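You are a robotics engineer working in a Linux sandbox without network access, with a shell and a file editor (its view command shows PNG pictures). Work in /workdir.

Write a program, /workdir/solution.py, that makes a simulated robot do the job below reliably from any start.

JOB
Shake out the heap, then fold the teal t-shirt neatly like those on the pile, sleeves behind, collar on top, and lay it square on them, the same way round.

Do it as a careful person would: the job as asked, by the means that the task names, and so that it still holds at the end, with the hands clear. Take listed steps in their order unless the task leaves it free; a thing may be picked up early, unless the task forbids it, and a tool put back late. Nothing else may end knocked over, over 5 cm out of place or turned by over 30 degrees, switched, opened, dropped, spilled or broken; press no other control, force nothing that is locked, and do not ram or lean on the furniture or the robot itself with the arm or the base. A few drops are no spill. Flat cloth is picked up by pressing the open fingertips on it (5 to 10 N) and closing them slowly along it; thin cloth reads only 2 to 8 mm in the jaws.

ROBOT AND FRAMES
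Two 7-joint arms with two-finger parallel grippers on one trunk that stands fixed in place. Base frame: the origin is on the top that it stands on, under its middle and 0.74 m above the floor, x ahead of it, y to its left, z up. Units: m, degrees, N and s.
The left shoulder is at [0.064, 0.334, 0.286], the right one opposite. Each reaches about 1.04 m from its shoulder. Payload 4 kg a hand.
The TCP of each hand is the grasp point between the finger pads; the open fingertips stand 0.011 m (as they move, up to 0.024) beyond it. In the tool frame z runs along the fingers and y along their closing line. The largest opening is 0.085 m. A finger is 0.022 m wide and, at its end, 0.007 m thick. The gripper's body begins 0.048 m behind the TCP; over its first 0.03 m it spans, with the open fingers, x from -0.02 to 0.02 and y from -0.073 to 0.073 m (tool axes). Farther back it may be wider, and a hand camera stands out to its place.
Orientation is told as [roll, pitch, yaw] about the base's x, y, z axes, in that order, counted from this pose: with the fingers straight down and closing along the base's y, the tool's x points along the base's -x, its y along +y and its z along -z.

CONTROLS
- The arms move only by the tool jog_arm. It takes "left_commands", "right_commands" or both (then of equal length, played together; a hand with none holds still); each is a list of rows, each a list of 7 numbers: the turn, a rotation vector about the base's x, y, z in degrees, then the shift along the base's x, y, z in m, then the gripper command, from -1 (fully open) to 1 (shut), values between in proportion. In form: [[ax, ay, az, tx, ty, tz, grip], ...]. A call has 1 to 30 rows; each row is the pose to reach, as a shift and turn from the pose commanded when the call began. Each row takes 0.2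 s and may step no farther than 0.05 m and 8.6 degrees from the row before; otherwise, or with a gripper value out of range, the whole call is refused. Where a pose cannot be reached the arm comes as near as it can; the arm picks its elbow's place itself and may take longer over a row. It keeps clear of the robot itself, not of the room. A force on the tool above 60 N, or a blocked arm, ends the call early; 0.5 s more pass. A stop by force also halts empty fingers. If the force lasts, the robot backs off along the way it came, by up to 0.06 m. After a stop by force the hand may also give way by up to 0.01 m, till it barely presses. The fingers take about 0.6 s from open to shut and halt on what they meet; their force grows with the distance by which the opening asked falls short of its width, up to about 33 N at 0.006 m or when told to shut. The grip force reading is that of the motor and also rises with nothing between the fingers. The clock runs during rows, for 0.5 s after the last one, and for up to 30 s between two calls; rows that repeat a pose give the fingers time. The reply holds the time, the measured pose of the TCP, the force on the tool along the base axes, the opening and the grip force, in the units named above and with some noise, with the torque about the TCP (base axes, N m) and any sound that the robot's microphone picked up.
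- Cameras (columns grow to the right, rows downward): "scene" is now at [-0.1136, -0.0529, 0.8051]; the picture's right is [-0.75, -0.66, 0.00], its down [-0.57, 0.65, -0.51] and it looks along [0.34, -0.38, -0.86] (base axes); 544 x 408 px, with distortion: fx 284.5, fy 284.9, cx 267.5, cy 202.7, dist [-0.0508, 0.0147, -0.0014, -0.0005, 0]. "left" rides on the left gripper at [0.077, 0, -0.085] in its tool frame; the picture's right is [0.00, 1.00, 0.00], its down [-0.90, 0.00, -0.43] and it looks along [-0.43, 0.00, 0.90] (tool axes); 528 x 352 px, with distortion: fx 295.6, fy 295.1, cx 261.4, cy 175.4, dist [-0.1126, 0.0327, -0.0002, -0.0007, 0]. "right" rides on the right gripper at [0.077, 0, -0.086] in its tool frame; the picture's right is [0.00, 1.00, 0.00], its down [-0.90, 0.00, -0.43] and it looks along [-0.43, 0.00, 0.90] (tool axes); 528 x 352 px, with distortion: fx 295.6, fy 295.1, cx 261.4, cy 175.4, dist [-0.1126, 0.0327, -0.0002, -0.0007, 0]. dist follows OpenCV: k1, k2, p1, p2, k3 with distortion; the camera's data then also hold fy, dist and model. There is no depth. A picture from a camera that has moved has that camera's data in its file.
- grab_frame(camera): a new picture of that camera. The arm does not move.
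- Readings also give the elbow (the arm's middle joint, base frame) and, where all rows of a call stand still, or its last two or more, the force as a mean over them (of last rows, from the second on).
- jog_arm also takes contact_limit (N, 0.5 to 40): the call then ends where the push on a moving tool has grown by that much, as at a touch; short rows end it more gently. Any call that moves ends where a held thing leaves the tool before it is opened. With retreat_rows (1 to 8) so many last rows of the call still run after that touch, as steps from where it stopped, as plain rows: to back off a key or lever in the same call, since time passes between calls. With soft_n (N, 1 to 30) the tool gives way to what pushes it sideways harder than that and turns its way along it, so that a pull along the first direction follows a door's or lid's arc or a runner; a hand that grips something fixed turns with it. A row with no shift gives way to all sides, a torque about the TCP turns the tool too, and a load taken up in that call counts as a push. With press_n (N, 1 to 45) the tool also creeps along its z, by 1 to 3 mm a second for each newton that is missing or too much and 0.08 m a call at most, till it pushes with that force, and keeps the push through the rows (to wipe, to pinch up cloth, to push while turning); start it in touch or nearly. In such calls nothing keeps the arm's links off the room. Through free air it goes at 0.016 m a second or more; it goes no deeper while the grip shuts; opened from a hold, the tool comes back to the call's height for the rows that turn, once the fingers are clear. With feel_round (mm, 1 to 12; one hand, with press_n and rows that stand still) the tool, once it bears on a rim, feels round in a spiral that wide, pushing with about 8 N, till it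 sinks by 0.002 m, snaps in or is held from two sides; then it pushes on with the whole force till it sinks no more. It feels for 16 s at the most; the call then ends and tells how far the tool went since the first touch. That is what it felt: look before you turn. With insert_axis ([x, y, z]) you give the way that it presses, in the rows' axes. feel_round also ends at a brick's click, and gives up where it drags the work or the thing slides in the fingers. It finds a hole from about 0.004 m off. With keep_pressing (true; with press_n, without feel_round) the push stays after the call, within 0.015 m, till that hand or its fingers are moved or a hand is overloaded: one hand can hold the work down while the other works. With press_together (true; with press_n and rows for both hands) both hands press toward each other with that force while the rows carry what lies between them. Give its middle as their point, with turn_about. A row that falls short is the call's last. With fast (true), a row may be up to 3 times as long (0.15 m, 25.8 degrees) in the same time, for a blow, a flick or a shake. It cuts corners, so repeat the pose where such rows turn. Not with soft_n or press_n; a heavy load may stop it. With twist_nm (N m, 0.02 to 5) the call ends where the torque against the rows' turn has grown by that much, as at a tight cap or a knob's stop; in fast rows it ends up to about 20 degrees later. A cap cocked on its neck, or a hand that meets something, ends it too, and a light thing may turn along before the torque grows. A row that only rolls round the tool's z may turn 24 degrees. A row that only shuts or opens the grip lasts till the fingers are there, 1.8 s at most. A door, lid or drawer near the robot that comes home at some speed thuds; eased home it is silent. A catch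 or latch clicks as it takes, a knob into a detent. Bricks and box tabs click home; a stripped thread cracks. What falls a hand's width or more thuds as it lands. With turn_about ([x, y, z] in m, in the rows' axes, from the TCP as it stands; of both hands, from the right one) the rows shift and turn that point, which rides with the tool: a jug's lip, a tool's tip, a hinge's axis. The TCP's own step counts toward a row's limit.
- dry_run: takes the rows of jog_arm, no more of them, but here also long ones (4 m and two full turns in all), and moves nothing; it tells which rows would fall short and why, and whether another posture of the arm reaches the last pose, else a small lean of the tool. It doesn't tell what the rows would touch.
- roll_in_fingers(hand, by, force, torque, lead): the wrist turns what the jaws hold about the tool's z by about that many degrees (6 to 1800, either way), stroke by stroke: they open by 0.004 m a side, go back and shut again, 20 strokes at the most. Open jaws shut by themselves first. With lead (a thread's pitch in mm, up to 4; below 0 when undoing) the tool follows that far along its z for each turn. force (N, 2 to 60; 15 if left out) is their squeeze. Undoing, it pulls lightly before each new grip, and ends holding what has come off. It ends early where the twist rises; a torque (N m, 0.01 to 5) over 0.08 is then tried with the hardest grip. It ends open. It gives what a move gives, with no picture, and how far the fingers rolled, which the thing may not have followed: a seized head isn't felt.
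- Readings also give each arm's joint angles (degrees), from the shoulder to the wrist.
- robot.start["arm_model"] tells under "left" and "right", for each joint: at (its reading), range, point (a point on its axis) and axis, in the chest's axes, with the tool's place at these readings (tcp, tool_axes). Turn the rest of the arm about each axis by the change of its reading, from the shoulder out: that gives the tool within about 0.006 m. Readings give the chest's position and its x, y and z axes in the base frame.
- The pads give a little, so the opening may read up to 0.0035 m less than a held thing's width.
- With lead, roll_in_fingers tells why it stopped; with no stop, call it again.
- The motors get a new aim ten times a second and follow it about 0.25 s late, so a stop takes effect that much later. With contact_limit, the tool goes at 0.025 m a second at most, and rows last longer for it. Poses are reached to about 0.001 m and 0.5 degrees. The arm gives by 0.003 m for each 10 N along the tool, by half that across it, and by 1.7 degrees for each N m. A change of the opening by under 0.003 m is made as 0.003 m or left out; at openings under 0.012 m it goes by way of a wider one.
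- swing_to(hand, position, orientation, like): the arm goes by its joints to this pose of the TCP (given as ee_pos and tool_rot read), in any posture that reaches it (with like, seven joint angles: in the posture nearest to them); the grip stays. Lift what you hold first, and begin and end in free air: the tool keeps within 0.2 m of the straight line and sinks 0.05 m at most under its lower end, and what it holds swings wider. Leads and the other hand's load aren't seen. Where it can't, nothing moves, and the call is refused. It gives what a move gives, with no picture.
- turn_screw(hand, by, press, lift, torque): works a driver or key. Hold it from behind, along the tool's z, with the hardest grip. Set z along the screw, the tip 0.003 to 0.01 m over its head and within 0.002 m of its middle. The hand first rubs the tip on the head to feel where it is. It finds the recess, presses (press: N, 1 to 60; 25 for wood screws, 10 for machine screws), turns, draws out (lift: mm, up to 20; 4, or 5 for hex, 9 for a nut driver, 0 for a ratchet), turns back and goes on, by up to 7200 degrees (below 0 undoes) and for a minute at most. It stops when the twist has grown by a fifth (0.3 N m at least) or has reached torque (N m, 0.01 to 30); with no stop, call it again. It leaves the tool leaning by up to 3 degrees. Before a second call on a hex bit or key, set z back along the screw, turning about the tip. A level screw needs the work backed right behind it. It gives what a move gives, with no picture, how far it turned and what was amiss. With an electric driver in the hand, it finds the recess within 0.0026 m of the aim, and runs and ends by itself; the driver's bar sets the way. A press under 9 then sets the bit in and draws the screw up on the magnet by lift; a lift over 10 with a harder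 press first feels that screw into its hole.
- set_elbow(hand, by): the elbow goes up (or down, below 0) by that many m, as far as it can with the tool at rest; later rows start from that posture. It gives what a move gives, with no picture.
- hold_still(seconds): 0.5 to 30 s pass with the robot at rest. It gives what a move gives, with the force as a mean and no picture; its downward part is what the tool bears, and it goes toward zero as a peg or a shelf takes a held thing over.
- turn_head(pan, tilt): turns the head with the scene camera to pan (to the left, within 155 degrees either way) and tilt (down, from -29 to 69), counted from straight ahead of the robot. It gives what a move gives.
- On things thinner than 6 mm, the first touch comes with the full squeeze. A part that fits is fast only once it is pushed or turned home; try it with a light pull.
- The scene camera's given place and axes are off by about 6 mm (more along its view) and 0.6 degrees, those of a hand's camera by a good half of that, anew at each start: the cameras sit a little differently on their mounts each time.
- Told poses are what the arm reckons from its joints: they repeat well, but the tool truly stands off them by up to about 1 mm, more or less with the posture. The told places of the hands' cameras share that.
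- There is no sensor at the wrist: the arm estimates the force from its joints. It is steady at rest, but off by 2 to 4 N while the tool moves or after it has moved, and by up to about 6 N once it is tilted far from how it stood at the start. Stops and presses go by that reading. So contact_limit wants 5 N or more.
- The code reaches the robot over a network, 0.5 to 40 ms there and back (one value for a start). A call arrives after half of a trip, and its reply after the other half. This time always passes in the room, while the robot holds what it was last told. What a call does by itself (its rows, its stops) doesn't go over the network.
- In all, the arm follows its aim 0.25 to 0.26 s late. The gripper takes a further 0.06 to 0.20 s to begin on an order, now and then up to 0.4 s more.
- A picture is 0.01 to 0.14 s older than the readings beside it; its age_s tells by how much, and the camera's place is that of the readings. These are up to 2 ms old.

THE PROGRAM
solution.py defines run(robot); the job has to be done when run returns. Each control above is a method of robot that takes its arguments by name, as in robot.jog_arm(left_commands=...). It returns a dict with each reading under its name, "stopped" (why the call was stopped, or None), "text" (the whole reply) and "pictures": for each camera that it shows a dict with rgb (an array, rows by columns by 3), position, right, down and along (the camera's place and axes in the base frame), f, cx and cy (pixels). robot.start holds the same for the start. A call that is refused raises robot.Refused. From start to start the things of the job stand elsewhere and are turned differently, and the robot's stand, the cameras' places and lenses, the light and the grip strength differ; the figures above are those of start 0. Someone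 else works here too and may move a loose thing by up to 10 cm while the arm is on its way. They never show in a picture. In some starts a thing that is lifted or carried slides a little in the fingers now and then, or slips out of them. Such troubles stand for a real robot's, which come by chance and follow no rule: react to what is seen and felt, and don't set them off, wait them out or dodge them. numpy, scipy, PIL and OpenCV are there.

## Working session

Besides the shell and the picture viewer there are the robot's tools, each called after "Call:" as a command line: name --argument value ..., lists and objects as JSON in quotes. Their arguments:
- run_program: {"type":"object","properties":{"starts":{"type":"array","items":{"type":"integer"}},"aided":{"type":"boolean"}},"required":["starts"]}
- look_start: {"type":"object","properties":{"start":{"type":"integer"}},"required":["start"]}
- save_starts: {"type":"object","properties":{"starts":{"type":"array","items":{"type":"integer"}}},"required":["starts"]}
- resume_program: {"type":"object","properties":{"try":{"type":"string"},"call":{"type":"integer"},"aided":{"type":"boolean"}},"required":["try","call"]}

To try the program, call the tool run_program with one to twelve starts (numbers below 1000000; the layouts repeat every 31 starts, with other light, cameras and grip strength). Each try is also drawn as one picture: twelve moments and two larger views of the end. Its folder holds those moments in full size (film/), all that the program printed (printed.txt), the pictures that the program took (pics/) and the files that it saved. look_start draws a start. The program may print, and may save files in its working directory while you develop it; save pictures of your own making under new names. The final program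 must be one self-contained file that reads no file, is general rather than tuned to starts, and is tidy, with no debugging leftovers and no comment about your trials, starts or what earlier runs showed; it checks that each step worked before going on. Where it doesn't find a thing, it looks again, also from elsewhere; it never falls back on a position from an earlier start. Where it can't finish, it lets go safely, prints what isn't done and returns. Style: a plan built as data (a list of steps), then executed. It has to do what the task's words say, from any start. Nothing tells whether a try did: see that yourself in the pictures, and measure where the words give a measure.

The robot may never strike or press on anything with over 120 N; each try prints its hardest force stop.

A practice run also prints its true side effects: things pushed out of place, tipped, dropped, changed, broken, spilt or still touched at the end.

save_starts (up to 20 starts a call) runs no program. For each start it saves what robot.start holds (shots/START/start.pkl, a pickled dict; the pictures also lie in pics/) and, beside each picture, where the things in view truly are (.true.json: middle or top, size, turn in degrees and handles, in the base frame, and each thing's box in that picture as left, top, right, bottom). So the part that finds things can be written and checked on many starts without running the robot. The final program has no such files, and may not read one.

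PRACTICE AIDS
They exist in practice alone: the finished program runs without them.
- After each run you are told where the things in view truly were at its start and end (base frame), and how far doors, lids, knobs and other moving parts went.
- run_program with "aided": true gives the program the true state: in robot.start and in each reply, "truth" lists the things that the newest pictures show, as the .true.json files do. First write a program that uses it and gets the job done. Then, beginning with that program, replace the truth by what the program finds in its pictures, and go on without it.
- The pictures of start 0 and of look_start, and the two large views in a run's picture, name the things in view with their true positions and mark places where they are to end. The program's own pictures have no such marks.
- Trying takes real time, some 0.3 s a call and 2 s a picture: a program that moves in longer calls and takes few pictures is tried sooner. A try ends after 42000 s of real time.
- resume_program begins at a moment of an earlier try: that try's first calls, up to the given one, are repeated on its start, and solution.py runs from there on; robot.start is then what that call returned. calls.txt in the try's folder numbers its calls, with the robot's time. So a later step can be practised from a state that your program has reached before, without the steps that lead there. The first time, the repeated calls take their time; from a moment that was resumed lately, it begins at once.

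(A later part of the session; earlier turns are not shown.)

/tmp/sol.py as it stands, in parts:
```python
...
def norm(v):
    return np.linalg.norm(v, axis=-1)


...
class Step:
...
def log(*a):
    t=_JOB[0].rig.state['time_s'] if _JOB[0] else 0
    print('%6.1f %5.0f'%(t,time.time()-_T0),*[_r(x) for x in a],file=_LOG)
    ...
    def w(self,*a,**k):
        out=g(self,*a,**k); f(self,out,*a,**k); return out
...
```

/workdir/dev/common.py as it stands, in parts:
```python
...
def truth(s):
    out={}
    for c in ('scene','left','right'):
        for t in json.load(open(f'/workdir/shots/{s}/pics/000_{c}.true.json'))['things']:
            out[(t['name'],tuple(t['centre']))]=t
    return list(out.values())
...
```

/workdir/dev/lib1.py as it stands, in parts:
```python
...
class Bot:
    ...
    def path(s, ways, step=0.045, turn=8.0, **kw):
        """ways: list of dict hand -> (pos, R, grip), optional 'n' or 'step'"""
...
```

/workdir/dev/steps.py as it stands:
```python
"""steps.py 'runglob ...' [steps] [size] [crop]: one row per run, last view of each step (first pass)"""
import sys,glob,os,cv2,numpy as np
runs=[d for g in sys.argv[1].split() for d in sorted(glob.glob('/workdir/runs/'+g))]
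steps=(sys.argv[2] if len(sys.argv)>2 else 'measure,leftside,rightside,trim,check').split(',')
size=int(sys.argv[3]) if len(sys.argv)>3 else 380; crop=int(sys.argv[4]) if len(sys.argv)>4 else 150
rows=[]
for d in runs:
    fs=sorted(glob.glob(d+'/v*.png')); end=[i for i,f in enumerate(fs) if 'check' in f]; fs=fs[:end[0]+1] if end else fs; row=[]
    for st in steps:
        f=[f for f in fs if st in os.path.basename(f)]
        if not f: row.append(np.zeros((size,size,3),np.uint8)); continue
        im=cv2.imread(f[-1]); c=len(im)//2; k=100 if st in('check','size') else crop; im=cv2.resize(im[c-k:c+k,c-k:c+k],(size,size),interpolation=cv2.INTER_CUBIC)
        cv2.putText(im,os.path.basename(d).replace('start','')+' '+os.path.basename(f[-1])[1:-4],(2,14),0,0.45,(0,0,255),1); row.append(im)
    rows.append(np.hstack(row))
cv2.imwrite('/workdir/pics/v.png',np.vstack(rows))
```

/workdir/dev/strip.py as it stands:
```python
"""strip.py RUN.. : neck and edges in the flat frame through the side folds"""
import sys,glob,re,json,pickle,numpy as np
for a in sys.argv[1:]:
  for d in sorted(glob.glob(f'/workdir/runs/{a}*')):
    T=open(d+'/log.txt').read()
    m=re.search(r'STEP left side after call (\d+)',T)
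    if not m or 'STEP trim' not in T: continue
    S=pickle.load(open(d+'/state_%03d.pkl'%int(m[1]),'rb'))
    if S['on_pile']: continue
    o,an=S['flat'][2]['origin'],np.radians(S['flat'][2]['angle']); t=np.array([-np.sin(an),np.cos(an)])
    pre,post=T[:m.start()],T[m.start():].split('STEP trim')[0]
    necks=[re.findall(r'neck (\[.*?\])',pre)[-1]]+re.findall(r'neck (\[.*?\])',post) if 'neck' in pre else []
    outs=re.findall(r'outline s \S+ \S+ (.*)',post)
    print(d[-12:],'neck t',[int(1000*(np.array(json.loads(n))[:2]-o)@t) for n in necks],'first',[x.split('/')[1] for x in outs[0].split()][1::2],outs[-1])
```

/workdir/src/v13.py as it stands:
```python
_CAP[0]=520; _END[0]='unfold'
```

Call:
run_program --starts '[280,281,282,283,285,290,295,297,300,305,286,291]' --aided true

```text
start 280: the program ran to its end; ended at 389 s after 159 calls; force stops 0; side effects: none; picture: runs/025_start280/film.png
truly, at the start (base frame, m): teal t-shirt middle [0.184, 0.133, 0.031], its own corners (two of the hem, then the upper outer ends) [[0.118, 0.176, 0.001], [0.181, 0.139, 0.002], [0.162, 0.022, 0.001], [0.188, 0.226, 0.001]], the middle of its top edge [0.236, 0.062, 0.005], 20% lying open; folded teal t-shirt middle [0.358, -0.109, 0.031], turned -137.0 degrees; folded teal t-shirt middle [0.35, -0.116, 0.01], turned -140.0 degrees
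truly, at the end (base frame, m): teal t-shirt middle [0.351, -0.1, 0.058], its own corners (two of the hem, then the upper outer ends) [[0.436, -0.16, 0.05], [0.382, -0.208, 0.058], [0.385, -0.103, 0.059], [0.321, -0.119, 0.062]], the middle of its top edge [0.428, -0.164, 0.057], 25% lying open

start 281: the program ran to its end; ended at 395 s after 157 calls; force stops 0; side effects: none; picture: runs/025_start281/film.png
truly, at the start (base frame, m): teal t-shirt middle [0.195, 0.06, 0.031], its own corners (two of the hem, then the upper outer ends) [[0.121, 0.085, 0.001], [0.191, 0.065, 0.002], [0.202, -0.053, 0.001], [0.176, 0.151, 0.001]], the middle of its top edge [0.263, 0.005, 0.005], 21% lying open; folded teal t-shirt middle [0.382, -0.15, 0.031], turned -138.0 degrees; folded teal t-shirt middle [0.372, -0.157, 0.01], turned -140.0 degrees
truly, at the end (base frame, m): teal t-shirt middle [0.379, -0.146, 0.055], its own corners (two of the hem, then the upper outer ends) [[0.46, -0.184, 0.066], [0.411, -0.272, 0.008], [0.381, -0.244, 0.047], [0.37, -0.12, 0.055]], the middle of its top edge [0.486, -0.186, 0.059], 29% lying open; folded teal t-shirt middle [0.387, -0.139, 0.031], turned -132.0 degrees; folded teal t-shirt middle [0.38, -0.145, 0.01], turned -135.0 degrees

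start 282: the program ran to its end; ended at 383 s after 170 calls; force stops 0; side effects: none; picture: runs/025_start282/film.png
truly, at the start (base frame, m): teal t-shirt middle [0.18, 0.149, 0.031], its own corners (two of the hem, then the upper outer ends) [[0.12, 0.198, 0.001], [0.178, 0.155, 0.002], [0.147, 0.041, 0.001], [0.194, 0.241, 0.001]], the middle of its top edge [0.225, 0.073, 0.005], 20% lying open; folded teal t-shirt middle [0.32, -0.06, 0.031], turned -126.0 degrees; folded teal t-shirt middle [0.32, -0.063, 0.01], turned -129.0 degrees
truly, at the end (base frame, m): teal t-shirt middle [0.232, -0.024, 0.028], its own corners (two of the hem, then the upper outer ends) [[0.442, -0.113, 0.061], [0.353, -0.219, 0.008], [0.066, -0.055, 0.018], [0.199, -0.014, 0.026]], the middle of its top edge [0.101, 0.119, 0.002], 55% lying open; folded teal t-shirt middle [0.323, -0.047, 0.031], turned -120.0 degrees
Giving up, as I can't make out a folded shirt. Not done: find the heap and the pile; undo a fold that went wrong; shake out the heap; have the pile where it stood; lay the shirt out face down; see that it lies flat; fold one side and its sleeve onto the back; fold the other side onto the back; tuck in what sticks out; fold it in half, collar on top; have the pile within reach of both hands; see that it has the pile's size; see how it lies on the pile; lift it by its fold and lay it square on the pile; see that it lies square on the pile; leave the pile where it stood; take the hands away

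start 283: the program ran to its end; ended at 358 s after 131 calls; force stops 0; side effects: none; picture: runs/025_start283/film.png
truly, at the start (base frame, m): teal t-shirt middle [0.252, 0.08, 0.031], its own corners (two of the hem, then the upper outer ends) [[0.186, 0.121, 0.001], [0.249, 0.086, 0.002], [0.232, -0.031, 0.001], [0.254, 0.173, 0.001]], the middle of its top edge [0.306, 0.011, 0.005], 21% lying open; folded teal t-shirt middle [0.4, -0.13, 0.031], turned -128.0 degrees; folded teal t-shirt middle [0.399, -0.134, 0.01], turned -131.0 degrees
truly, at the end (base frame, m): teal t-shirt middle [0.383, -0.135, 0.055], its own corners (two of the hem, then the upper outer ends) [[0.455, -0.195, 0.045], [0.399, -0.247, 0.031], [0.408, -0.118, 0.05], [0.385, -0.189, 0.058]], the middle of its top edge [0.487, -0.184, 0.043], 28% lying open

start 285: the program ran to its end; ended at 388 s after 147 calls; force stops 0; side effects: none; picture: runs/025_start285/film.png
truly, at the start (base frame, m): teal t-shirt middle [0.16, 0.148, 0.031], its own corners (two of the hem, then the upper outer ends) [[0.095, 0.19, 0.001], [0.158, 0.153, 0.002], [0.138, 0.037, 0.001], [0.164, 0.241, 0.001]], the middle of its top edge [0.213, 0.077, 0.005], 21% lying open; folded teal t-shirt middle [0.395, -0.071, 0.031], turned -136.0 degrees; folded teal t-shirt middle [0.388, -0.077, 0.01], turned -138.0 degrees
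truly, at the end (base frame, m): teal t-shirt middle [0.37, -0.069, 0.057], its own corners (two of the hem, then the upper outer ends) [[0.454, -0.102, 0.051], [0.388, -0.189, 0.043], [0.401, -0.115, 0.048], [0.354, -0.088, 0.061]], the middle of its top edge [0.448, -0.138, 0.043], 27% lying open

start 290: the program ran to its end; ended at 425 s after 156 calls; force stops 0; side effects: none; picture: runs/025_start290/film.png
truly, at the start (base frame, m): teal t-shirt middle [0.201, 0.138, 0.031], its own corners (two of the hem, then the upper outer ends) [[0.15, 0.197, 0.001], [0.2, 0.144, 0.002], [0.147, 0.038, 0.001], [0.232, 0.225, 0.001]], the middle of its top edge [0.23, 0.055, 0.005], 20% lying open; folded teal t-shirt middle [0.323, -0.145, 0.031], turned -135.0 degrees; folded teal t-shirt middle [0.315, -0.15, 0.01], turned -137.0 degrees
truly, at the end (base frame, m): teal t-shirt middle [0.311, -0.162, 0.061], its own corners (two of the hem, then the upper outer ends) [[0.374, -0.229, 0.053], [0.315, -0.27, 0.043], [0.313, -0.196, 0.046], [0.288, -0.204, 0.074]], the middle of its top edge [0.406, -0.214, 0.043], 25% lying open

start 295: the program ran to its end; ended at 342 s after 133 calls; force stops 0; side effects: none; picture: runs/025_start295/film.png
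truly, at the start (base frame, m): teal t-shirt middle [0.142, 0.108, 0.031], its own corners (two of the hem, then the upper outer ends) [[0.086, 0.162, 0.001], [0.141, 0.114, 0.002], [0.099, 0.003, 0.001], [0.164, 0.198, 0.001]], the middle of its top edge [0.179, 0.028, 0.005], 20% lying open; folded teal t-shirt middle [0.372, -0.097, 0.031], turned -142.0 degrees; folded teal t-shirt middle [0.36, -0.106, 0.01], turned -145.0 degrees
truly, at the end (base frame, m): teal t-shirt middle [0.37, -0.075, 0.058], its own corners (two of the hem, then the upper outer ends) [[0.431, -0.151, 0.059], [0.36, -0.21, 0.045], [0.348, -0.048, 0.047], [0.404, -0.051, 0.051]], the middle of its top edge [0.416, -0.166, 0.063], 25% lying open; folded teal t-shirt middle [0.372, -0.097, 0.031], turned -142.0 degrees; folded teal t-shirt middle [0.36, -0.106, 0.01], turned -145.0 degrees

start 297: the program ran to its end; ended at 368 s after 134 calls; force stops 0; side effects: none; picture: runs/025_start297/film.png
truly, at the start (base frame, m): teal t-shirt middle [0.152, 0.143, 0.031], its own corners (two of the hem, then the upper outer ends) [[0.082, 0.178, 0.001], [0.149, 0.148, 0.002], [0.141, 0.03, 0.001], [0.147, 0.235, 0.001]], the middle of its top edge [0.21, 0.077, 0.005], 21% lying open; folded teal t-shirt middle [0.385, -0.098, 0.031], turned -137.0 degrees; folded teal t-shirt middle [0.376, -0.104, 0.01], turned -139.0 degrees
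truly, at the end (base frame, m): teal t-shirt middle [0.378, -0.079, 0.058], its own corners (two of the hem, then the upper outer ends) [[0.465, -0.128, 0.043], [0.431, -0.171, 0.056], [0.391, -0.067, 0.056], [0.407, -0.091, 0.046]], the middle of its top edge [0.451, -0.165, 0.06], 25% lying open

start 300: the program ran to its end; ended at 430 s after 199 calls; force stops 0; side effects: none; picture: runs/025_start300/film.png
truly, at the start (base frame, m): teal t-shirt middle [0.167, 0.1, 0.031], its own corners (two of the hem, then the upper outer ends) [[0.094, 0.129, 0.001], [0.163, 0.105, 0.002], [0.168, -0.013, 0.001], [0.152, 0.192, 0.001]], the middle of its top edge [0.232, 0.041, 0.005], 21% lying open; folded teal t-shirt middle [0.397, -0.119, 0.031], turned -124.0 degrees; folded teal t-shirt middle [0.397, -0.122, 0.01], turned -127.0 degrees
truly, at the end (base frame, m): teal t-shirt middle [0.389, -0.108, 0.06], its own corners (two of the hem, then the upper outer ends) [[0.513, -0.114, 0.052], [0.461, -0.2, 0.047], [0.41, -0.103, 0.06], [0.356, -0.085, 0.064]], the middle of its top edge [0.489, -0.14, 0.057], 26% lying open

start 305: the program ran to its end; ended at 357 s after 133 calls; force stops 0; side effects: none; picture: runs/025_start305/film.png
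truly, at the start (base frame, m): teal t-shirt middle [0.157, 0.122, 0.031], its own corners (two of the hem, then the upper outer ends) [[0.12, 0.19, 0.001], [0.157, 0.128, 0.002], [0.084, 0.035, 0.001], [0.205, 0.201, 0.001]], the middle of its top edge [0.168, 0.034, 0.005], 20% lying open; folded teal t-shirt middle [0.349, -0.104, 0.031], turned -127.0 degrees; folded teal t-shirt middle [0.348, -0.108, 0.01], turned -130.0 degrees
truly, at the end (base frame, m): teal t-shirt middle [0.345, -0.085, 0.059], its own corners (two of the hem, then the upper outer ends) [[0.429, -0.132, 0.045], [0.427, -0.144, 0.054], [0.357, -0.06, 0.063], [0.325, -0.139, 0.063]], the middle of its top edge [0.421, -0.163, 0.059], 23% lying open

start 286: the program ran to its end; ended at 372 s after 126 calls; force stops 0; side effects: none; picture: runs/025_start286/film.png
truly, at the start (base frame, m): teal t-shirt middle [0.506, 0.031, 0.031], its own corners (two of the hem, then the upper outer ends) [[0.491, 0.108, 0.001], [0.508, 0.037, 0.002], [0.411, -0.031, 0.001], [0.575, 0.093, 0.001]], the middle of its top edge [0.492, -0.056, 0.005], 20% lying open; folded teal t-shirt middle [0.476, -0.238, 0.031], turned -174.0 degrees; folded teal t-shirt middle [0.471, -0.24, 0.01], turned -177.0 degrees
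truly, at the end (base frame, m): teal t-shirt middle [0.472, -0.233, 0.056], its own corners (two of the hem, then the upper outer ends) [[0.507, -0.339, 0.057], [0.441, -0.321, 0.051], [0.476, -0.25, 0.046], [0.438, -0.281, 0.062]], the middle of its top edge [0.487, -0.342, 0.053], 27% lying open; folded teal t-shirt middle [0.476, -0.238, 0.031], turned -174.0 degrees; folded teal t-shirt middle [0.471, -0.24, 0.01], turned -177.0 degrees

start 291: the program ran to its end; ended at 489 s after 220 calls; force stops 0; side effects: none; picture: runs/025_start291/film.png
truly, at the start (base frame, m): teal t-shirt middle [0.617, 0.063, 0.031], its own corners (two of the hem, then the upper outer ends) [[0.614, 0.141, 0.001], [0.62, 0.068, 0.002], [0.513, 0.017, 0.001], [0.695, 0.113, 0.001]], the middle of its top edge [0.589, -0.021, 0.005], 21% lying open; folded teal t-shirt middle [0.519, -0.213, 0.031], turned -177.0 degrees; folded teal t-shirt middle [0.511, -0.213, 0.01], turned -180.0 degrees
truly, at the end (base frame, m): teal t-shirt middle [0.334, 0.075, 0.004], its own corners (two of the hem, then the upper outer ends) [[0.479, 0.297, 0.02], [0.592, 0.021, 0.017], [0.332, -0.165, 0.001], [0.151, 0.24, 0.012]], the middle of its top edge [0.149, -0.008, 0.002], 97% lying open
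Giving up, as the right hand fell short. Not done: fold one side and its sleeve onto the back; fold the other side onto the back; tuck in what sticks out; fold it in half, collar on top; have the pile within reach of both hands; see that it has the pile's size; see how it lies on the pile; lift it by its fold and lay it square on the pile; see that it lies square on the pile; leave the pile where it stood; take the hands away
```

```bash
cd /workdir; python3 dev/carry.py 025; grep -H "TROUBLE" runs/025*/log.txt | cut -c9-140 | awk -F: '{c[$1]++; if(c[$1]<=4) print}'; python3 dev/steps.py '025_start28[01235]' measure,leftside,rightside,top,check 330 150
```

```text
== 025_start280
  box 0.223 0.187 pinch [[-85, 56], [-84, -64]] [('0.0084', '32'), ('0.0056', '32')] 
  before hem [[100, 16], [82, -89]] neck [100, 7] corners [[106, 67], [-92, 80], [-91, -83], [99, -80]] top 0.088
  after  hem [[93, 25], [92, -48]] neck [91, 16] corners [[92, -91], [89, 92], [-103, 83], [-100, -79]] top 0.039 0.25
   RESULT 0.007, -0.009, 0.006, 1.0, 0.19
== 025_start281
  box 0.218 0.186 pinch [[-82, 72], [-83, -48]] [('0.0056', '22'), ('0.0029', '6')] 
  before hem [[86, 14], [77, -107]] neck [96, 3] corners [[77, -107], [79, 97], [-108, 84], [-98, -99]] top 0.098
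  after  hem [[80, 37], [113, -59]] neck [99, 55] corners [[122, -65], [79, 112], [-119, 71], [-31, -124]] top 0.046 0.29
   RESULT 0.021, -0.025, 0.033, 17.0, 0.329
== 025_start283
  box 0.223 0.187 pinch [[-85, 72], [-85, -49]] [('0.0031', '38'), ('0.0048', '38')] 
  before hem [[71, -2], [60, -123]] neck [100, 17] corners [[60, -123], [89, 76], [-102, 69], [-102, -107]] top 0.094
  after  hem [[86, -17], [74, -92]] neck [104, 12] corners [[98, -83], [88, 92], [-102, 75], [-99, -107]] top 0.041 0.28
   RESULT 0.016, -0.002, 0.01, 5.0, 0.137
== 025_start285
  box 0.223 0.19 pinch [[-84, 72], [-84, -48]] [('0.0077', '26'), ('0.0077', '35')] 
  before hem [[64, 10], [70, -90]] neck [100, -2] corners [[58, -104], [99, 71], [-109, 83], [-97, -95]] top 0.09
  after  hem [[67, 22], [82, -86]] neck [88, -7] corners [[86, -105], [65, 91], [-111, 73], [-99, -106]] top 0.04 0.27
   RESULT 0.023, -0.016, -0.014, -2.0, 0.162
== 025_start286
  box 0.222 0.176 pinch [[-90, 65], [-90, -55]] [('0.0060', '44'), ('0.0081', '12')] 
  before hem [[78, 6], [68, -19]] neck [100, -2] corners [[-111, -76], [97, -70], [90, 82], [-101, 86]] top 0.045
  after  hem [[106, 20], [82, -44]] neck [107, -1] corners [[82, -109], [89, 89], [-101, 75], [-104, -85]] top 0.039 0.27
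   RESULT 0.013, -0.004, 0.002, 4.0, 0.165
== 025_start290
  box 0.219 0.184 pinch [[-83, 72], [-82, -48]] [('0.0036', '12'), ('0.0044', '31')] 
  before hem [[98, -6], [59, -114]] neck [114, 22] corners [[124, -52], [108, 72], [-92, 65], [-77, -87]] top 0.088
  after  hem [[98, -22], [86, -93]] neck [110, 11] corners [[110, -87], [110, 80], [-92, 55], [-94, -86]] top 0.047 0.25
   RESULT 0.02, 0.016, 0.019, 12.0, 0.153
== 025_start295
  box 0.215 0.183 pinch [[-80, 51], [-80, -68]] [('0.0077', '16'), ('0.0084', '22')] 
  before hem [[88, 5], [94, -82]] neck [91, -16] corners [[87, 84], [-93, 85], [-104, -77], [90, -104]] top 0.094
  after  hem [[80, 16], [84, -77]] neck [83, -5] corners [[92, 89], [-104, 101], [-101, -68], [73, -96]] top 0.041 0.25
   RESULT 0.009, -0.027, 0.005, -9.0, 0.255
== 025_start297
  box 0.22 0.186 pinch [[-83, 56], [-83, -63]] [('0.0072', '25'), ('0.0080', '31')] 
  before hem [[76, 24], [79, -44]] neck [69, -4] corners [[96, -55], [95, 58], [-109, 65], [-92, -85]] top 0.098
  after  hem [[79, 38], [87, -17]] neck [96, 2] corners [[90, 81], [-111, 85], [-115, -64], [87, -74]] top 0.042 0.25
   RESULT 0.004, -0.014, 0.008, -4.0, 0.188
== 025_start300
  box 0.22 0.186 pinch [[-83, 52], [-83, -68]] [('0.0087', '17'), ('0.0049', '25')] 
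  before hem [[76, 90], [89, -41]] neck [102, 11] corners [[110, -62], [70, 95], [-110, 77], [-82, -107]] top 0.091
  after  hem [[96, 70], [101, -31]] neck [91, 35] corners [[103, -72], [99, 80], [-102, 99], [-91, -85]] top 0.046 0.26
   RESULT 0.009, -0.018, 0.025, 12.0, 0.266
== 025_start305
  box 0.218 0.185 pinch [[-82, 48], [-82, -72]] [('0.0081', '24'), ('0.0063', '43')] 
  before hem [[72, 30], [75, 0]] neck [93, -18] corners [[95, -74], [75, 92], [-94, 81], [-98, -76]] top 0.099
  after  hem [[82, 27], [88, 16]] neck [94, -3] corners [[98, -58], [83, 82], [-103, 94], [-106, -62]] top 0.046 0.23
   RESULT 0.003, -0.014, 0.0, -3.0, 0.199
_start280/log.txt: 271.4  1427 TROUBLE the right hand caught no cloth -> None l w0.0032 g10 z0.027 F[-0.2, 2.2, 8.4] r w0.0000 g32 z
_start280/log.txt: 282.4  1562 TROUBLE the right hand caught no cloth -> None l w0.0032 g32 z0.027 F[-0.2, 0.4, 10.9] r w0.0000 g25 
_start281/log.txt: 271.2  1559 TROUBLE the right hand caught no cloth -> None l w0.0023 g34 z0.027 F[2.0, -0.6, 3.4] r w0.0000 g28 z
_start281/log.txt: 282.5  1691 TROUBLE the right hand caught no cloth -> None l w0.0020 g34 z0.027 F[1.0, -2.0, 5.1] r w0.0000 g28 z
_start281/log.txt: 393.6  2932 TROUBLE it lies askew -> unfold l w0.0295 g0 z0.270 F[2.2, -0.7, 1.3] r w0.0848 g0 z0.248 F[-0.5, 1.1
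_start282/log.txt: 300.0  2069 TROUBLE the right hand caught no cloth -> None l w0.0023 g34 z0.028 F[-0.3, 0.9, 10.0] r w0.0000 g33 
_start282/log.txt: 310.7  2203 TROUBLE the right hand caught no cloth -> None l w0.0027 g34 z0.027 F[0.0, -0.8, 11.2] r w0.0000 g26 
_start282/log.txt: 322.7  2335 TROUBLE the right hand caught no cloth -> None l w0.0039 g32 z0.028 F[0.4, 1.2, 8.4] r w0.0000 g25 z0
_start282/log.txt: 334.2  2469 TROUBLE the right hand caught no cloth -> None l w0.0043 g34 z0.027 F[2.9, 2.5, 11.6] r w0.0004 g32 z
_start285/log.txt: 271.9  1757 TROUBLE the right hand caught no cloth -> None l w0.0019 g38 z0.027 F[1.4, 0.3, 4.5] r w0.0006 g39 z0
_start290/log.txt: 282.7  1947 TROUBLE the right hand caught no cloth -> None l w0.0032 g31 z0.028 F[-0.2, 0.1, 8.6] r w0.0000 g23 z
_start290/log.txt: 295.0  2103 TROUBLE the right hand caught no cloth -> None l w0.0124 g3 z0.027 F[-0.5, 2.0, 11.5] r w0.0000 g25 z
_start291/log.txt: 220.3  1398 TROUBLE the right hand fell short -> None l w0.0418 g0 z0.100 F[0.8, 1.7, 0.0] r w0.0425 g0 z0.123 F[
_start291/log.txt: 242.5  1417 TROUBLE the right hand fell short -> None l w0.0421 g0 z0.100 F[0.7, -0.6, 0.5] r w0.0418 g0 z0.122 F
_start291/log.txt: 264.9  1436 TROUBLE the right hand fell short -> None l w0.0428 g0 z0.100 F[2.7, -0.5, 0.1] r w0.0421 g0 z0.126 F
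_start291/log.txt: 287.6  1455 TROUBLE the right hand fell short -> None l w0.0418 g0 z0.100 F[1.6, -1.0, 0.3] r w0.0425 g0 z0.117 F
_start295/log.txt: 339.9  2709 TROUBLE it lies off the pile's edges -> unfold l w0.0304 g0 z0.270 F[-0.6, 1.8, 0.0] r w0.0853 g0 z0.
_start300/log.txt: 210.2  1186 TROUBLE the right hand caught no cloth -> None l w0.0029 g25 z0.026 F[-0.7, 0.1, 6.3] r w0.0000 g21 z
_start300/log.txt: 221.1  1306 TROUBLE the right hand caught no cloth -> None l w0.0023 g25 z0.026 F[1.5, 2.7, 8.8] r w0.0000 g19 z0
_start300/log.txt: 232.1  1420 TROUBLE the right hand caught no cloth -> None l w0.0032 g5 z0.026 F[-1.0, -1.4, 10.8] r w0.0000 g20 
_start300/log.txt: 242.9  1532 TROUBLE the right hand caught no cloth -> None l w0.0049 g4 z0.026 F[-0.1, -2.2, 9.8] r w0.0000 g18 z
```

View /workdir/pics/v.png

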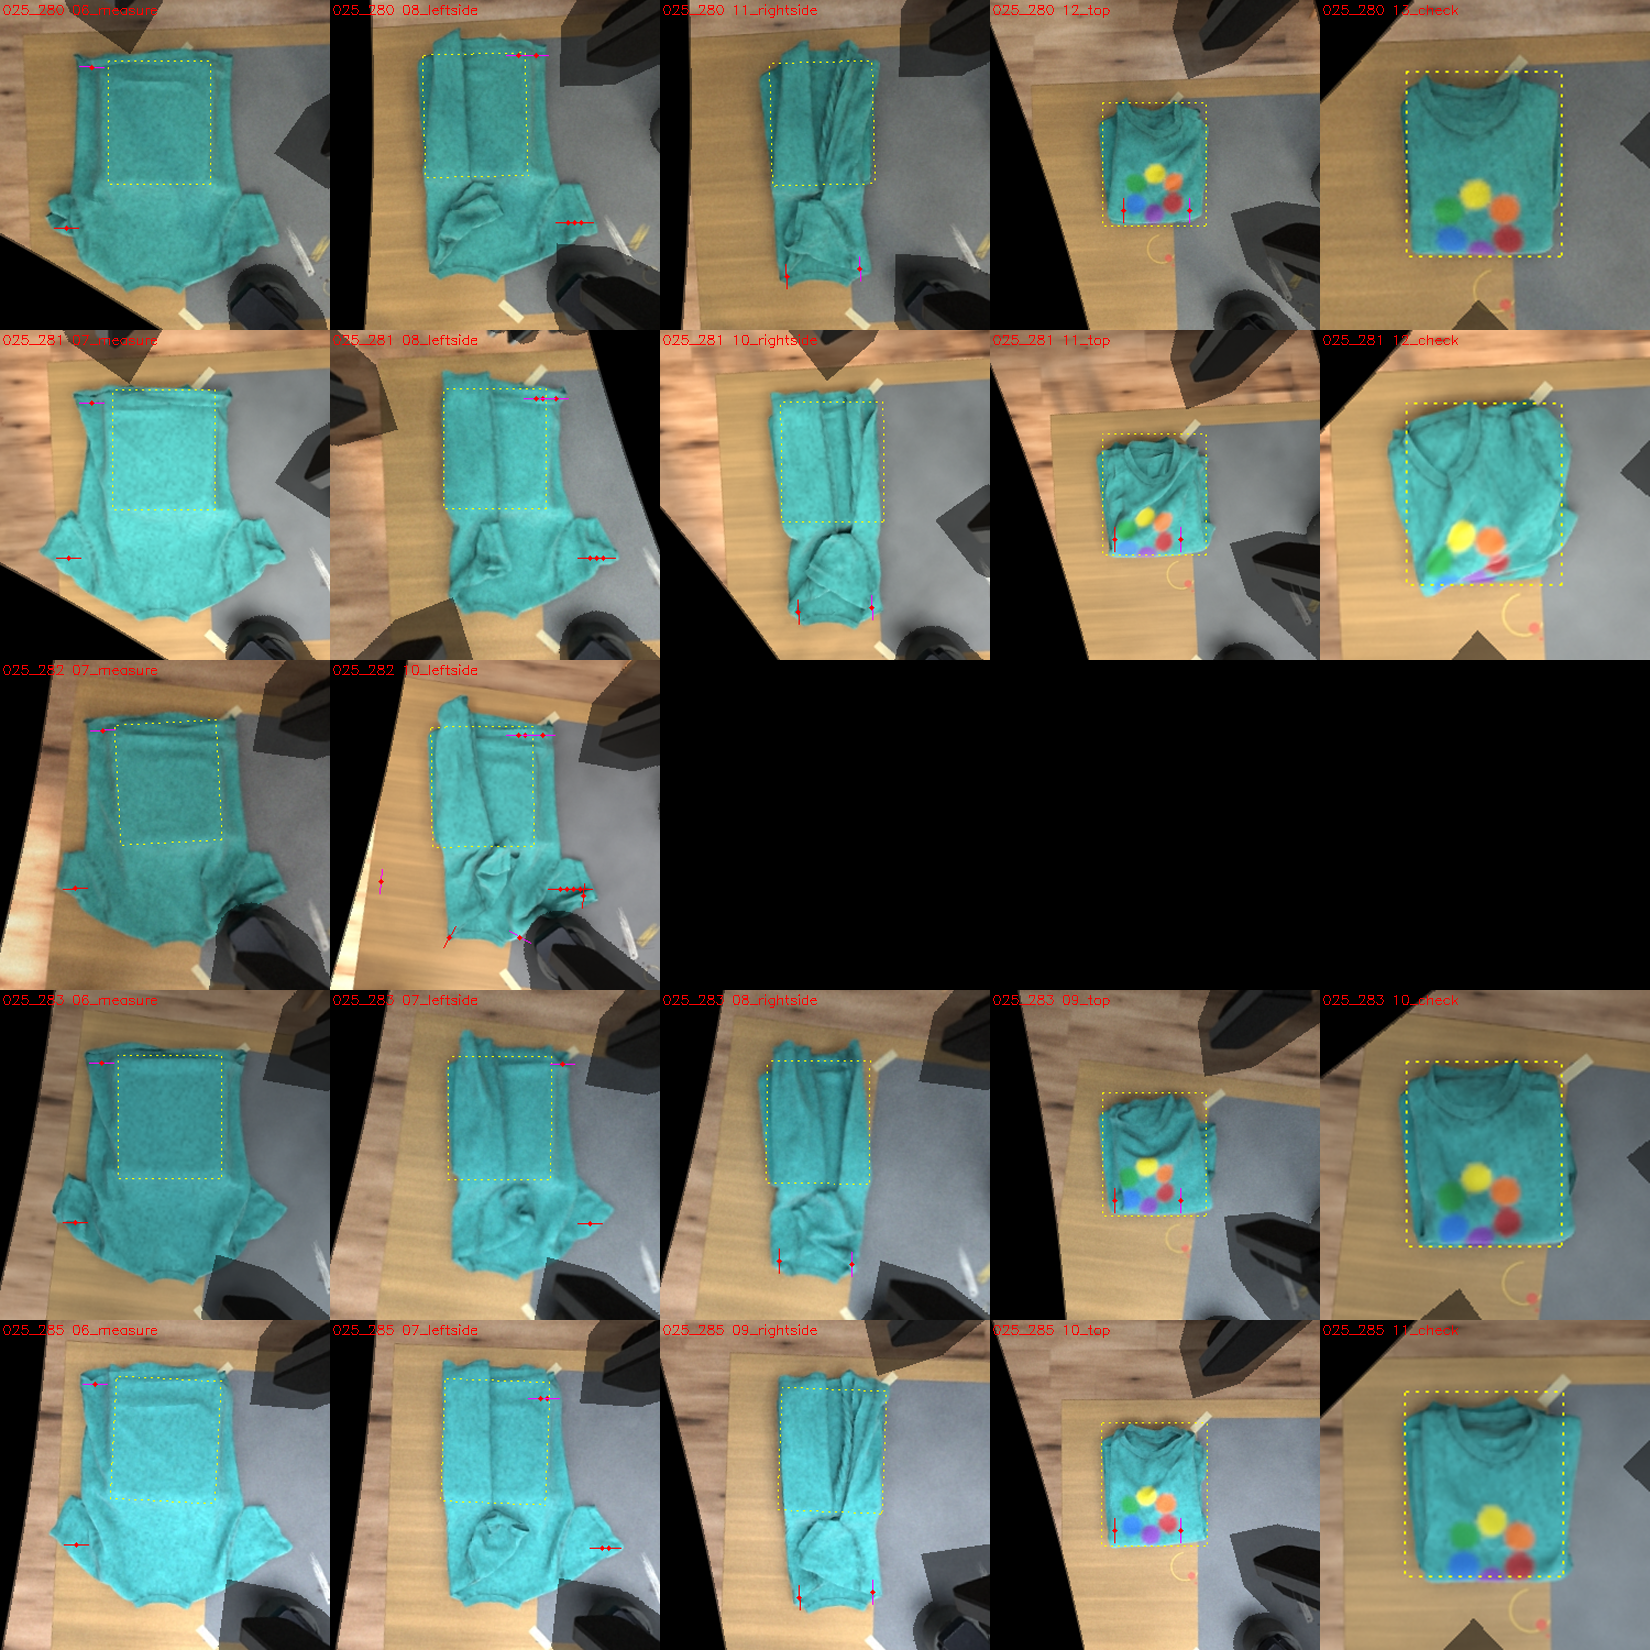

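```bash
cd /workdir; python3 dev/steps.py '025_start29[057] 025_start30[05]' measure,leftside,rightside,top,check 330 150; cat > dev/hem.py <<'E'
"""hem.py RUN: true hem corners, sleeves and neck in the pile's frame after each step"""
import sys,glob,re,json,numpy as np
sys.path.insert(0,'/workdir/dev')
from common import truth
for d in sorted(glob.glob(f'/workdir/runs/{sys.argv[1]}*')):
    T=open(d+'/log.txt').read(); l=int(d.split('start')[1])%31
    if l not in (1,2,3,4,6,11,16,18,21,26): continue
    p=[t for t in truth(l) if 'folded' in t['name'] and t['centre'][2]>0.02][0]; o=np.array(p['centre'][:2]); a=np.radians(p['yaw']+90); c,s=np.cos(a),np.sin(a)
    P=lambda q:'(%d,%d)'%tuple(np.round(1000*np.array([(np.array(q)[:2]-o)@[c,s],(np.array(q)[:2]-o)@[-s,c]])))
    m=re.search(r'   pile (\[.*?\]) (\S+)',T); f=re.search(r'True: \((\[.*?\]), (\S+),',T); fo=np.array(json.loads(f[1])); fa=np.radians(float(f[2]))
    print(d[-3:],l,'pile err',P(json.loads(m[1])),round(float(m[2])-np.degrees(a),1),'lay end',P(fo+0.4*np.array([np.cos(fa),np.sin(fa)])),round(np.degrees(fa-a),1))
    for blk in T.split('STEP ')[1:]:
        name=blk.split(' after')[0]; t=re.findall(r'truth own (\[\[.*?\]\]) neck (\[.*?\])',blk)
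        if t and name in ('measure','left side','right side','trim'):
            own=json.loads(t[-1][0]); print('    %-10s'%name,*[P(q)+'z%d'%(1000*q[2]) for q in own[:2]],'neck',P(json.loads(t[-1][1])),'pinch',*[P(json.loads(x)) for x in re.findall(r'r at (\[.*?\])',blk)],*re.findall(r'pinched.* r w(\S+)',blk))
E
python3 dev/hem.py 025
```

```text
280 1 pile err (-3,-2) -0.5 lay end (98,-3) -0.5
    measure    (116,150)z14 (119,-134)z8 neck (-298,10) pinch
    left side  (128,13)z55 (119,-134)z8 neck (-290,19) pinch (99,119) 0.0028
    right side (125,15)z58 (104,-78)z37 neck (-286,11) pinch (101,-85) 0.0020
281 2 pile err (-3,-2) 0.1 lay end (86,-1) 0.1
    measure    (90,158)z15 (98,-123)z27 neck (-307,-1) pinch
    left side  (117,8)z51 (96,-123)z28 neck (-299,8) pinch (82,130) 0.0023
    right side (111,21)z48 (113,-68)z38 neck (-297,5) pinch (88,-78) 0.0023
282 3 pile err (-2,-3) -0.3 lay end (97,-8) -3.3
    measure    (116,148)z10 (109,-126)z13 neck (-294,-1) pinch
    left side  (136,19)z64 (109,-126)z13 neck (-282,16) pinch (98,111) 0.0023
283 4 pile err (-2,0) -0.1 lay end (99,-1) -0.1
    measure    (101,151)z11 (106,-138)z15 neck (-295,3) pinch
    left side  (122,11)z50 (115,-128)z13 neck (-286,13) pinch (96,123) 0.0025
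    right side (118,16)z47 (122,-44)z57 neck (-285,12) pinch (95,-115) 0.0017
285 6 pile err (-3,-2) 0.8 lay end (98,5) 3.8
    measure    (98,157)z17 (129,-101)z4 neck (-301,-15) pinch
    left side  (122,14)z51 (129,-101)z4 neck (-297,-11) pinch (89,132) 0.0026
    right side (117,20)z48 (117,-67)z38 neck (-287,-24) pinch (79,-79) 0.0019
290 11 pile err (-1,0) -0.4 lay end (97,-6) -3.4
    measure    (120,154)z2 (121,-124)z9 neck (-284,-1) pinch
    left side  (134,20)z65 (122,-123)z10 neck (-270,11) pinch (95,124) 0.0024
    right side (134,18)z60 (91,-99)z35 neck (-269,11) pinch (104,-71) 0.0016
295 16 pile err (-1,-2) -0.6 lay end (96,0) 5.4
    measure    (92,160)z11 (118,-114)z12 neck (-298,-12) pinch
    left side  (117,8)z54 (118,-112)z12 neck (-297,-8) pinch (83,131) 0.0028
    right side (116,7)z54 (108,-83)z37 neck (-293,-11) pinch (98,-86) 0.0025
297 18 pile err (-2,1) -0.1 lay end (98,4) 5.9
    measure    (91,143)z19 (119,-136)z15 neck (-295,-38) pinch
    left side  (113,37)z45 (117,-134)z15 neck (-295,-36) pinch (84,115) 0.0016
    right side (114,36)z44 (134,-24)z54 neck (-287,-44) pinch (100,-117) 0.0028
300 21 pile err (-3,-1) 0.0 lay end (87,-1) 0.0
    measure    (99,141)z30 (97,-143)z9 neck (-314,2) pinch
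    measure    (111,114)z17 (78,-141)z7 neck (-312,2) pinch
    left side  (105,66)z47 (78,-142)z8 neck (-306,11) pinch (97,52) 0.0023
    right side (99,80)z43 (91,-46)z55 neck (-306,11) pinch (57,-127) 0.0020
305 26 pile err (-1,0) -0.7 lay end (98,-6) -3.7
    measure    (108,144)z9 (94,-156)z11 neck (-294,24) pinch
    left side  (125,17)z44 (103,-150)z12 neck (-283,35) pinch (99,111) 0.0022
    right side (124,15)z44 (119,-10)z68 neck (-280,31) pinch (91,-117) 0.0019
```

View /workdir/pics/v.png

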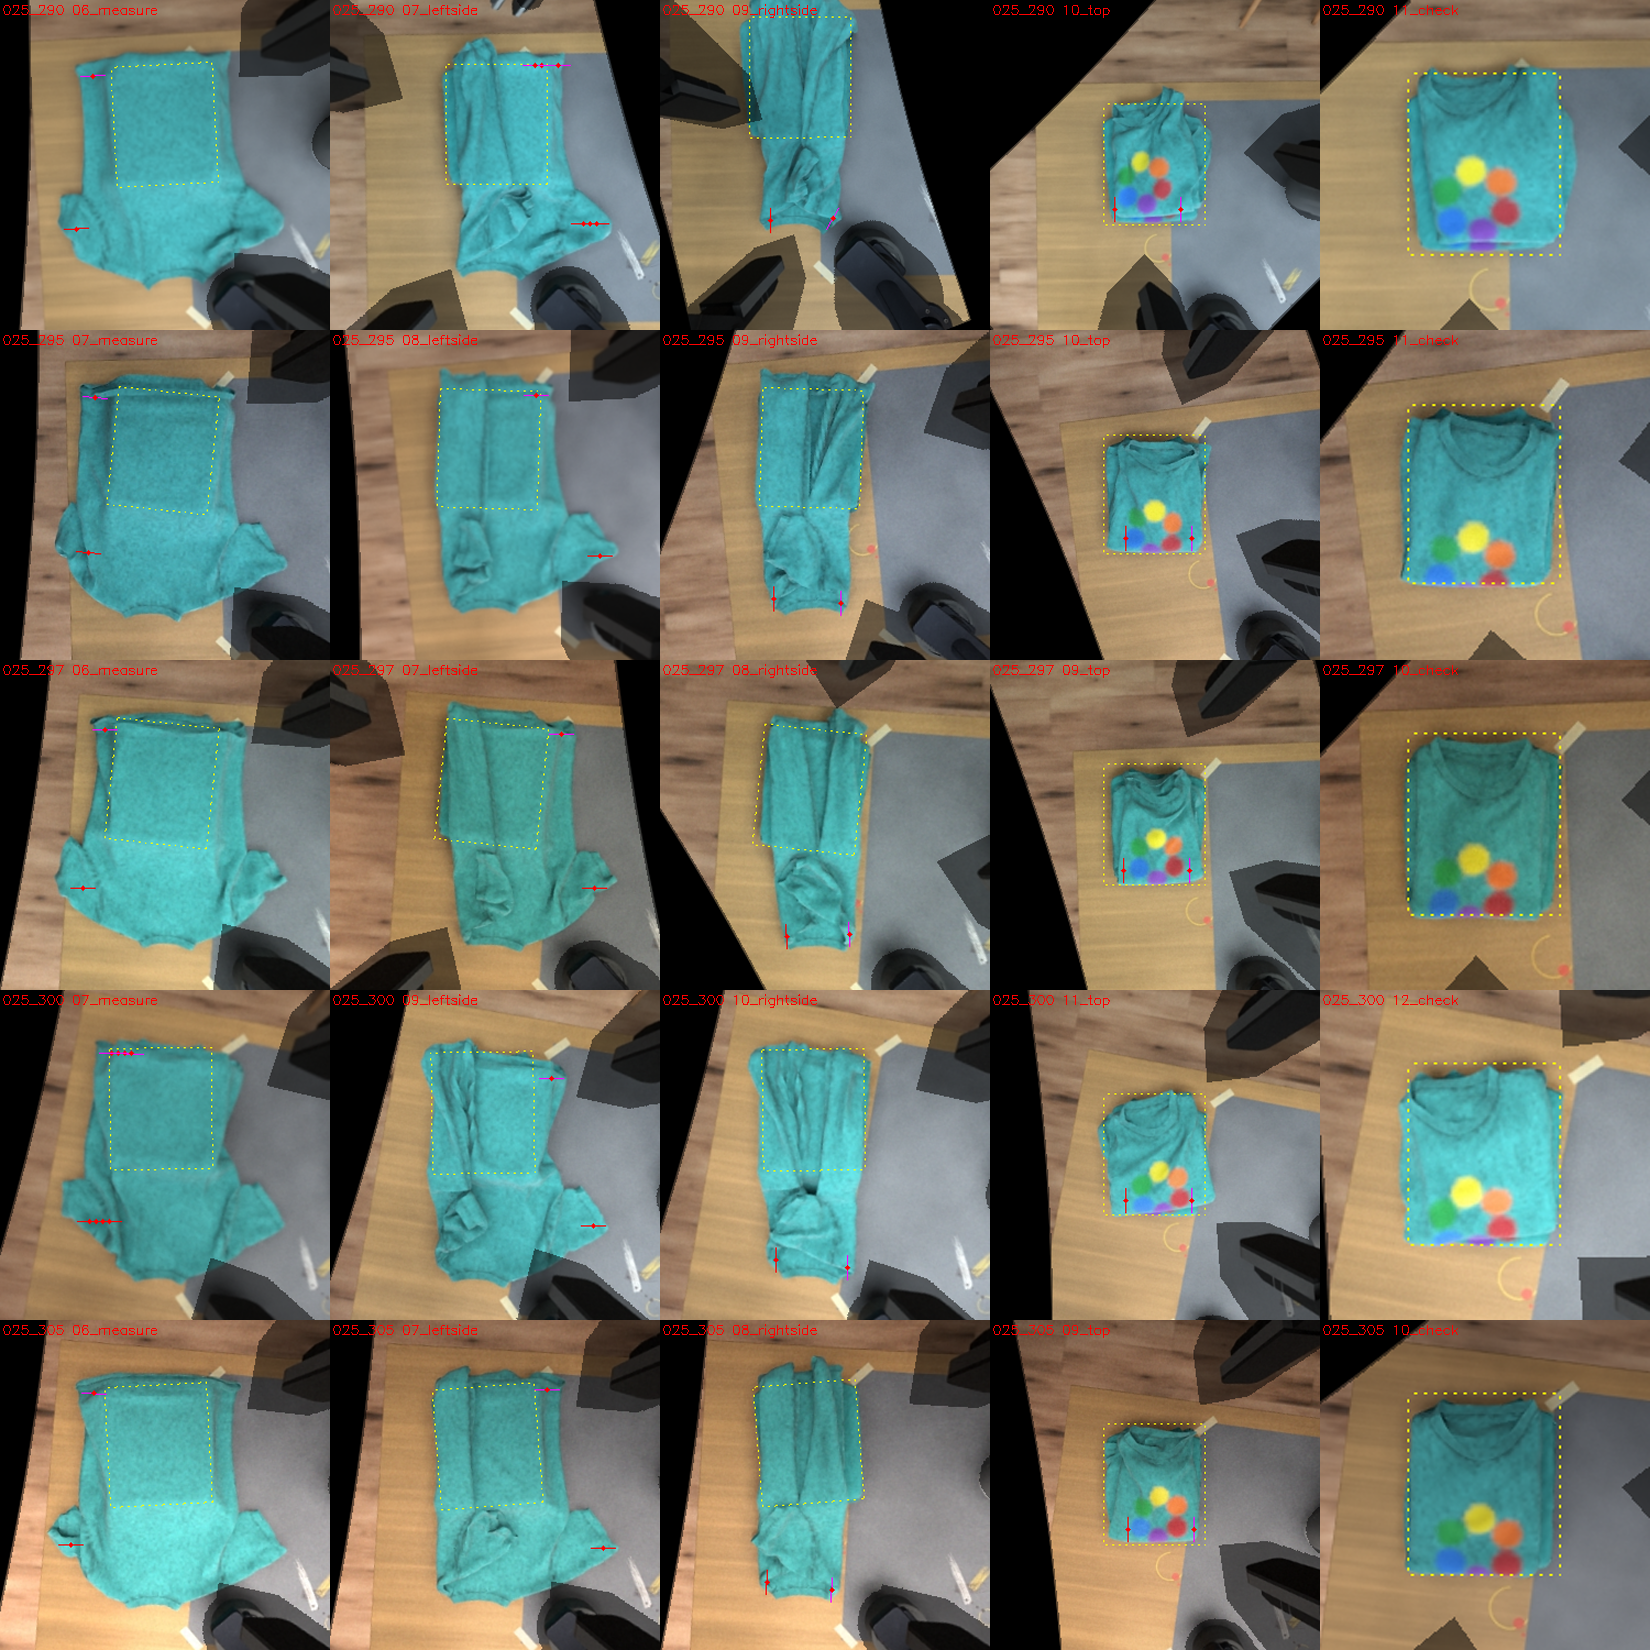

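```bash
cd /workdir; grep -n "lays" runs/025_start291/log.txt | cut -c1-260; awk '/STEP left side/{c++} c==1' runs/025_start291/log.txt | cut -c1-250 | head -14; python3 dev/strip.py 025 | cut -c1-230; python3 - <<'E'
import glob,re,json,numpy as np
for d in sorted(glob.glob('/workdir/runs/02[45]*')):
    T=open(d+'/log.txt').read(); b=T.split('STEP spread')[1].split('STEP')[0]
    own=np.array(json.loads(re.findall(r'truth own (\[\[.*?\]\])',b.split(' route ')[0])[-1]))[:2,:2]
    g=np.array([json.loads(re.search(h+r' at (\[.*?\])',b)[1]) for h in 'lr']); u=(g[0]-g[1])/np.linalg.norm(g[0]-g[1]); n=np.array([u[1],-u[0]])
    own=own[np.argsort(-own@u)]
    print(d[-3:],'corner beyond grip l,r',np.round(1000*np.array([(own[0]-g[0])@u,-(own[1]-g[1])@u])),'along',np.round(1000*(own-g)@n),re.findall(r'yaw (\S+)',b),round(np.degrees(np.arctan2(u[1],u[0]))),re.search(r'taut (\S+)',b)[1])
E
```

```text
23:  85.6   154    lays {True: ([0.11, -0.005], 22.045, True, 0.43, 19.019), False: ([0.601, 0.253], -147.955, False, 0.43, 19.448), 'shaken': ([0.242, 0.2], -37.955, True, 0.29, 7.908)} place [0.517, -0.211]
 209.5  1388 STEP left side after call 68
 209.5  1388    route 5.4 r at [0.162, 0.221] yaw 23 lean 18/35 l at [0.475, 0.27] yaw 23 lean 0/35
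 217.6  1394    swing_to right 0.031 [101.0, 35.4, 14.0, 89.9, 19.0, 47.7, -78.7]
 218.3  1395    shift right 0.006
 219.1  1397    shift left 0.006
 220.3  1398    NOTE right hand out of reach, approached as far as the arm can: row 3 (row 3: the arm would meet the robot's body; short by 0.025 m and 1.0 degrees)
 220.3  1398 TROUBLE the right hand fell short -> None l w0.0418 g0 z0.100 F[0.8, 1.7, 0.0] r w0.0425 g0 z0.123 F[-0.3, -2.1, -0.8]
 222.3  1400 STEP measure after call 76
 230.8  1407    truth own [[0.479, 0.297, 0.02], [0.592, 0.021, 0.017], [0.332, -0.165, 0.001], [0.151, 0.24, 0.012]] neck [0.149, -0.008, 0.002] top 0.022 open 0.97
 230.8  1407    look v07_measure.png left eye [0.307, 0.104, 0.563]
 230.8  1407    outline s 0.0 0.438 0.03:-117/105 0.06:-165/165 0.12:-229/229 0.18:-193/202 0.24:-155/157 0.30:-155/155 0.36:-156/153 0.40:-158/150
025_start286 neck t [0, 5, 5] first ['93', '83', '77', '85'] 0.03:-72/84 0.06:-68/92 0.12:-72/87 0.18:-74/84 0.24:-72/82 0.30:-74/80 0.36:-74/84 0.40:-76/86
251 corner beyond grip l,r [36. 36.] along [24. 26.] ['419', '419'] 149 0.29
253 corner beyond grip l,r [25. 24.] along [-5. -3.] ['278', '278'] 98 0.299
256 corner beyond grip l,r [25. 23.] along [-6. -4.] ['246', '66'] 66 0.3
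258 corner beyond grip l,r [29. 25.] along [-9. -8.] ['250', '70'] 70 0.294
261 corner beyond grip l,r [29. 25.] along [-10.  -6.] ['268', '278'] 88 0.295
262 corner beyond grip l,r [22. 23.] along [ 0. -2.] ['317', '137'] 147 0.306
264 corner beyond grip l,r [33. 31.] along [-19. -19.] ['394', '394'] 124 0.297
267 corner beyond grip l,r [23. 27.] along [-10.  -6.] ['48', '48'] 48 0.303
268 corner beyond grip l,r [24. 29.] along [7. 7.] ['25', '25'] -155 0.297
270 corner beyond grip l,r [25. 23.] along [-6. -5.] ['56', '56'] 56 0.297
274 corner beyond grip l,r [33. 33.] along [22. 20.] ['414', '414'] 144 0.297
277 corner beyond grip l,r [28. 28.] along [ -7. -13.] ['302', '122'] 123 0.296
280 corner beyond grip l,r [25. 24.] along [-4. -1.] ['39', '39'] 39 0.293
281 corner beyond grip l,r [26. 26.] along [-6. -6.] ['301', '111'] 121 0.302
282 corner beyond grip l,r [25. 26.] along [-6. -6.] ['314', '134'] 134 0.29
283 corner beyond grip l,r [29. 25.] along [-9. -6.] ['48', '48'] 48 0.293
285 corner beyond grip l,r [27. 23.] along [-6. -7.] ['53', '53'] 53 0.296
286 corner beyond grip l,r [23. 24.] along [-7. -4.] ['252', '72'] 62 0.302
290 corner beyond grip l,r [30. 17.] along [9. 2.] ['317', '137'] 137 0.289
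291 corner beyond grip l,r [29. 26.] along [ -9. -10.] ['241', '51'] 51 0.294
295 corner beyond grip l,r [25. 25.] along [-6. -3.] ['45', '35'] 45 0.296
297 corner beyond grip l,r [31. 26.] along [-7. -6.] ['51', '51'] 51 0.297
300 corner beyond grip l,r [27. 22.] along [-7. -5.] ['316', '126'] 136 0.307
305 corner beyond grip l,r [26. 32.] along [-9. -4.] ['69', '69'] 69 0.295
```

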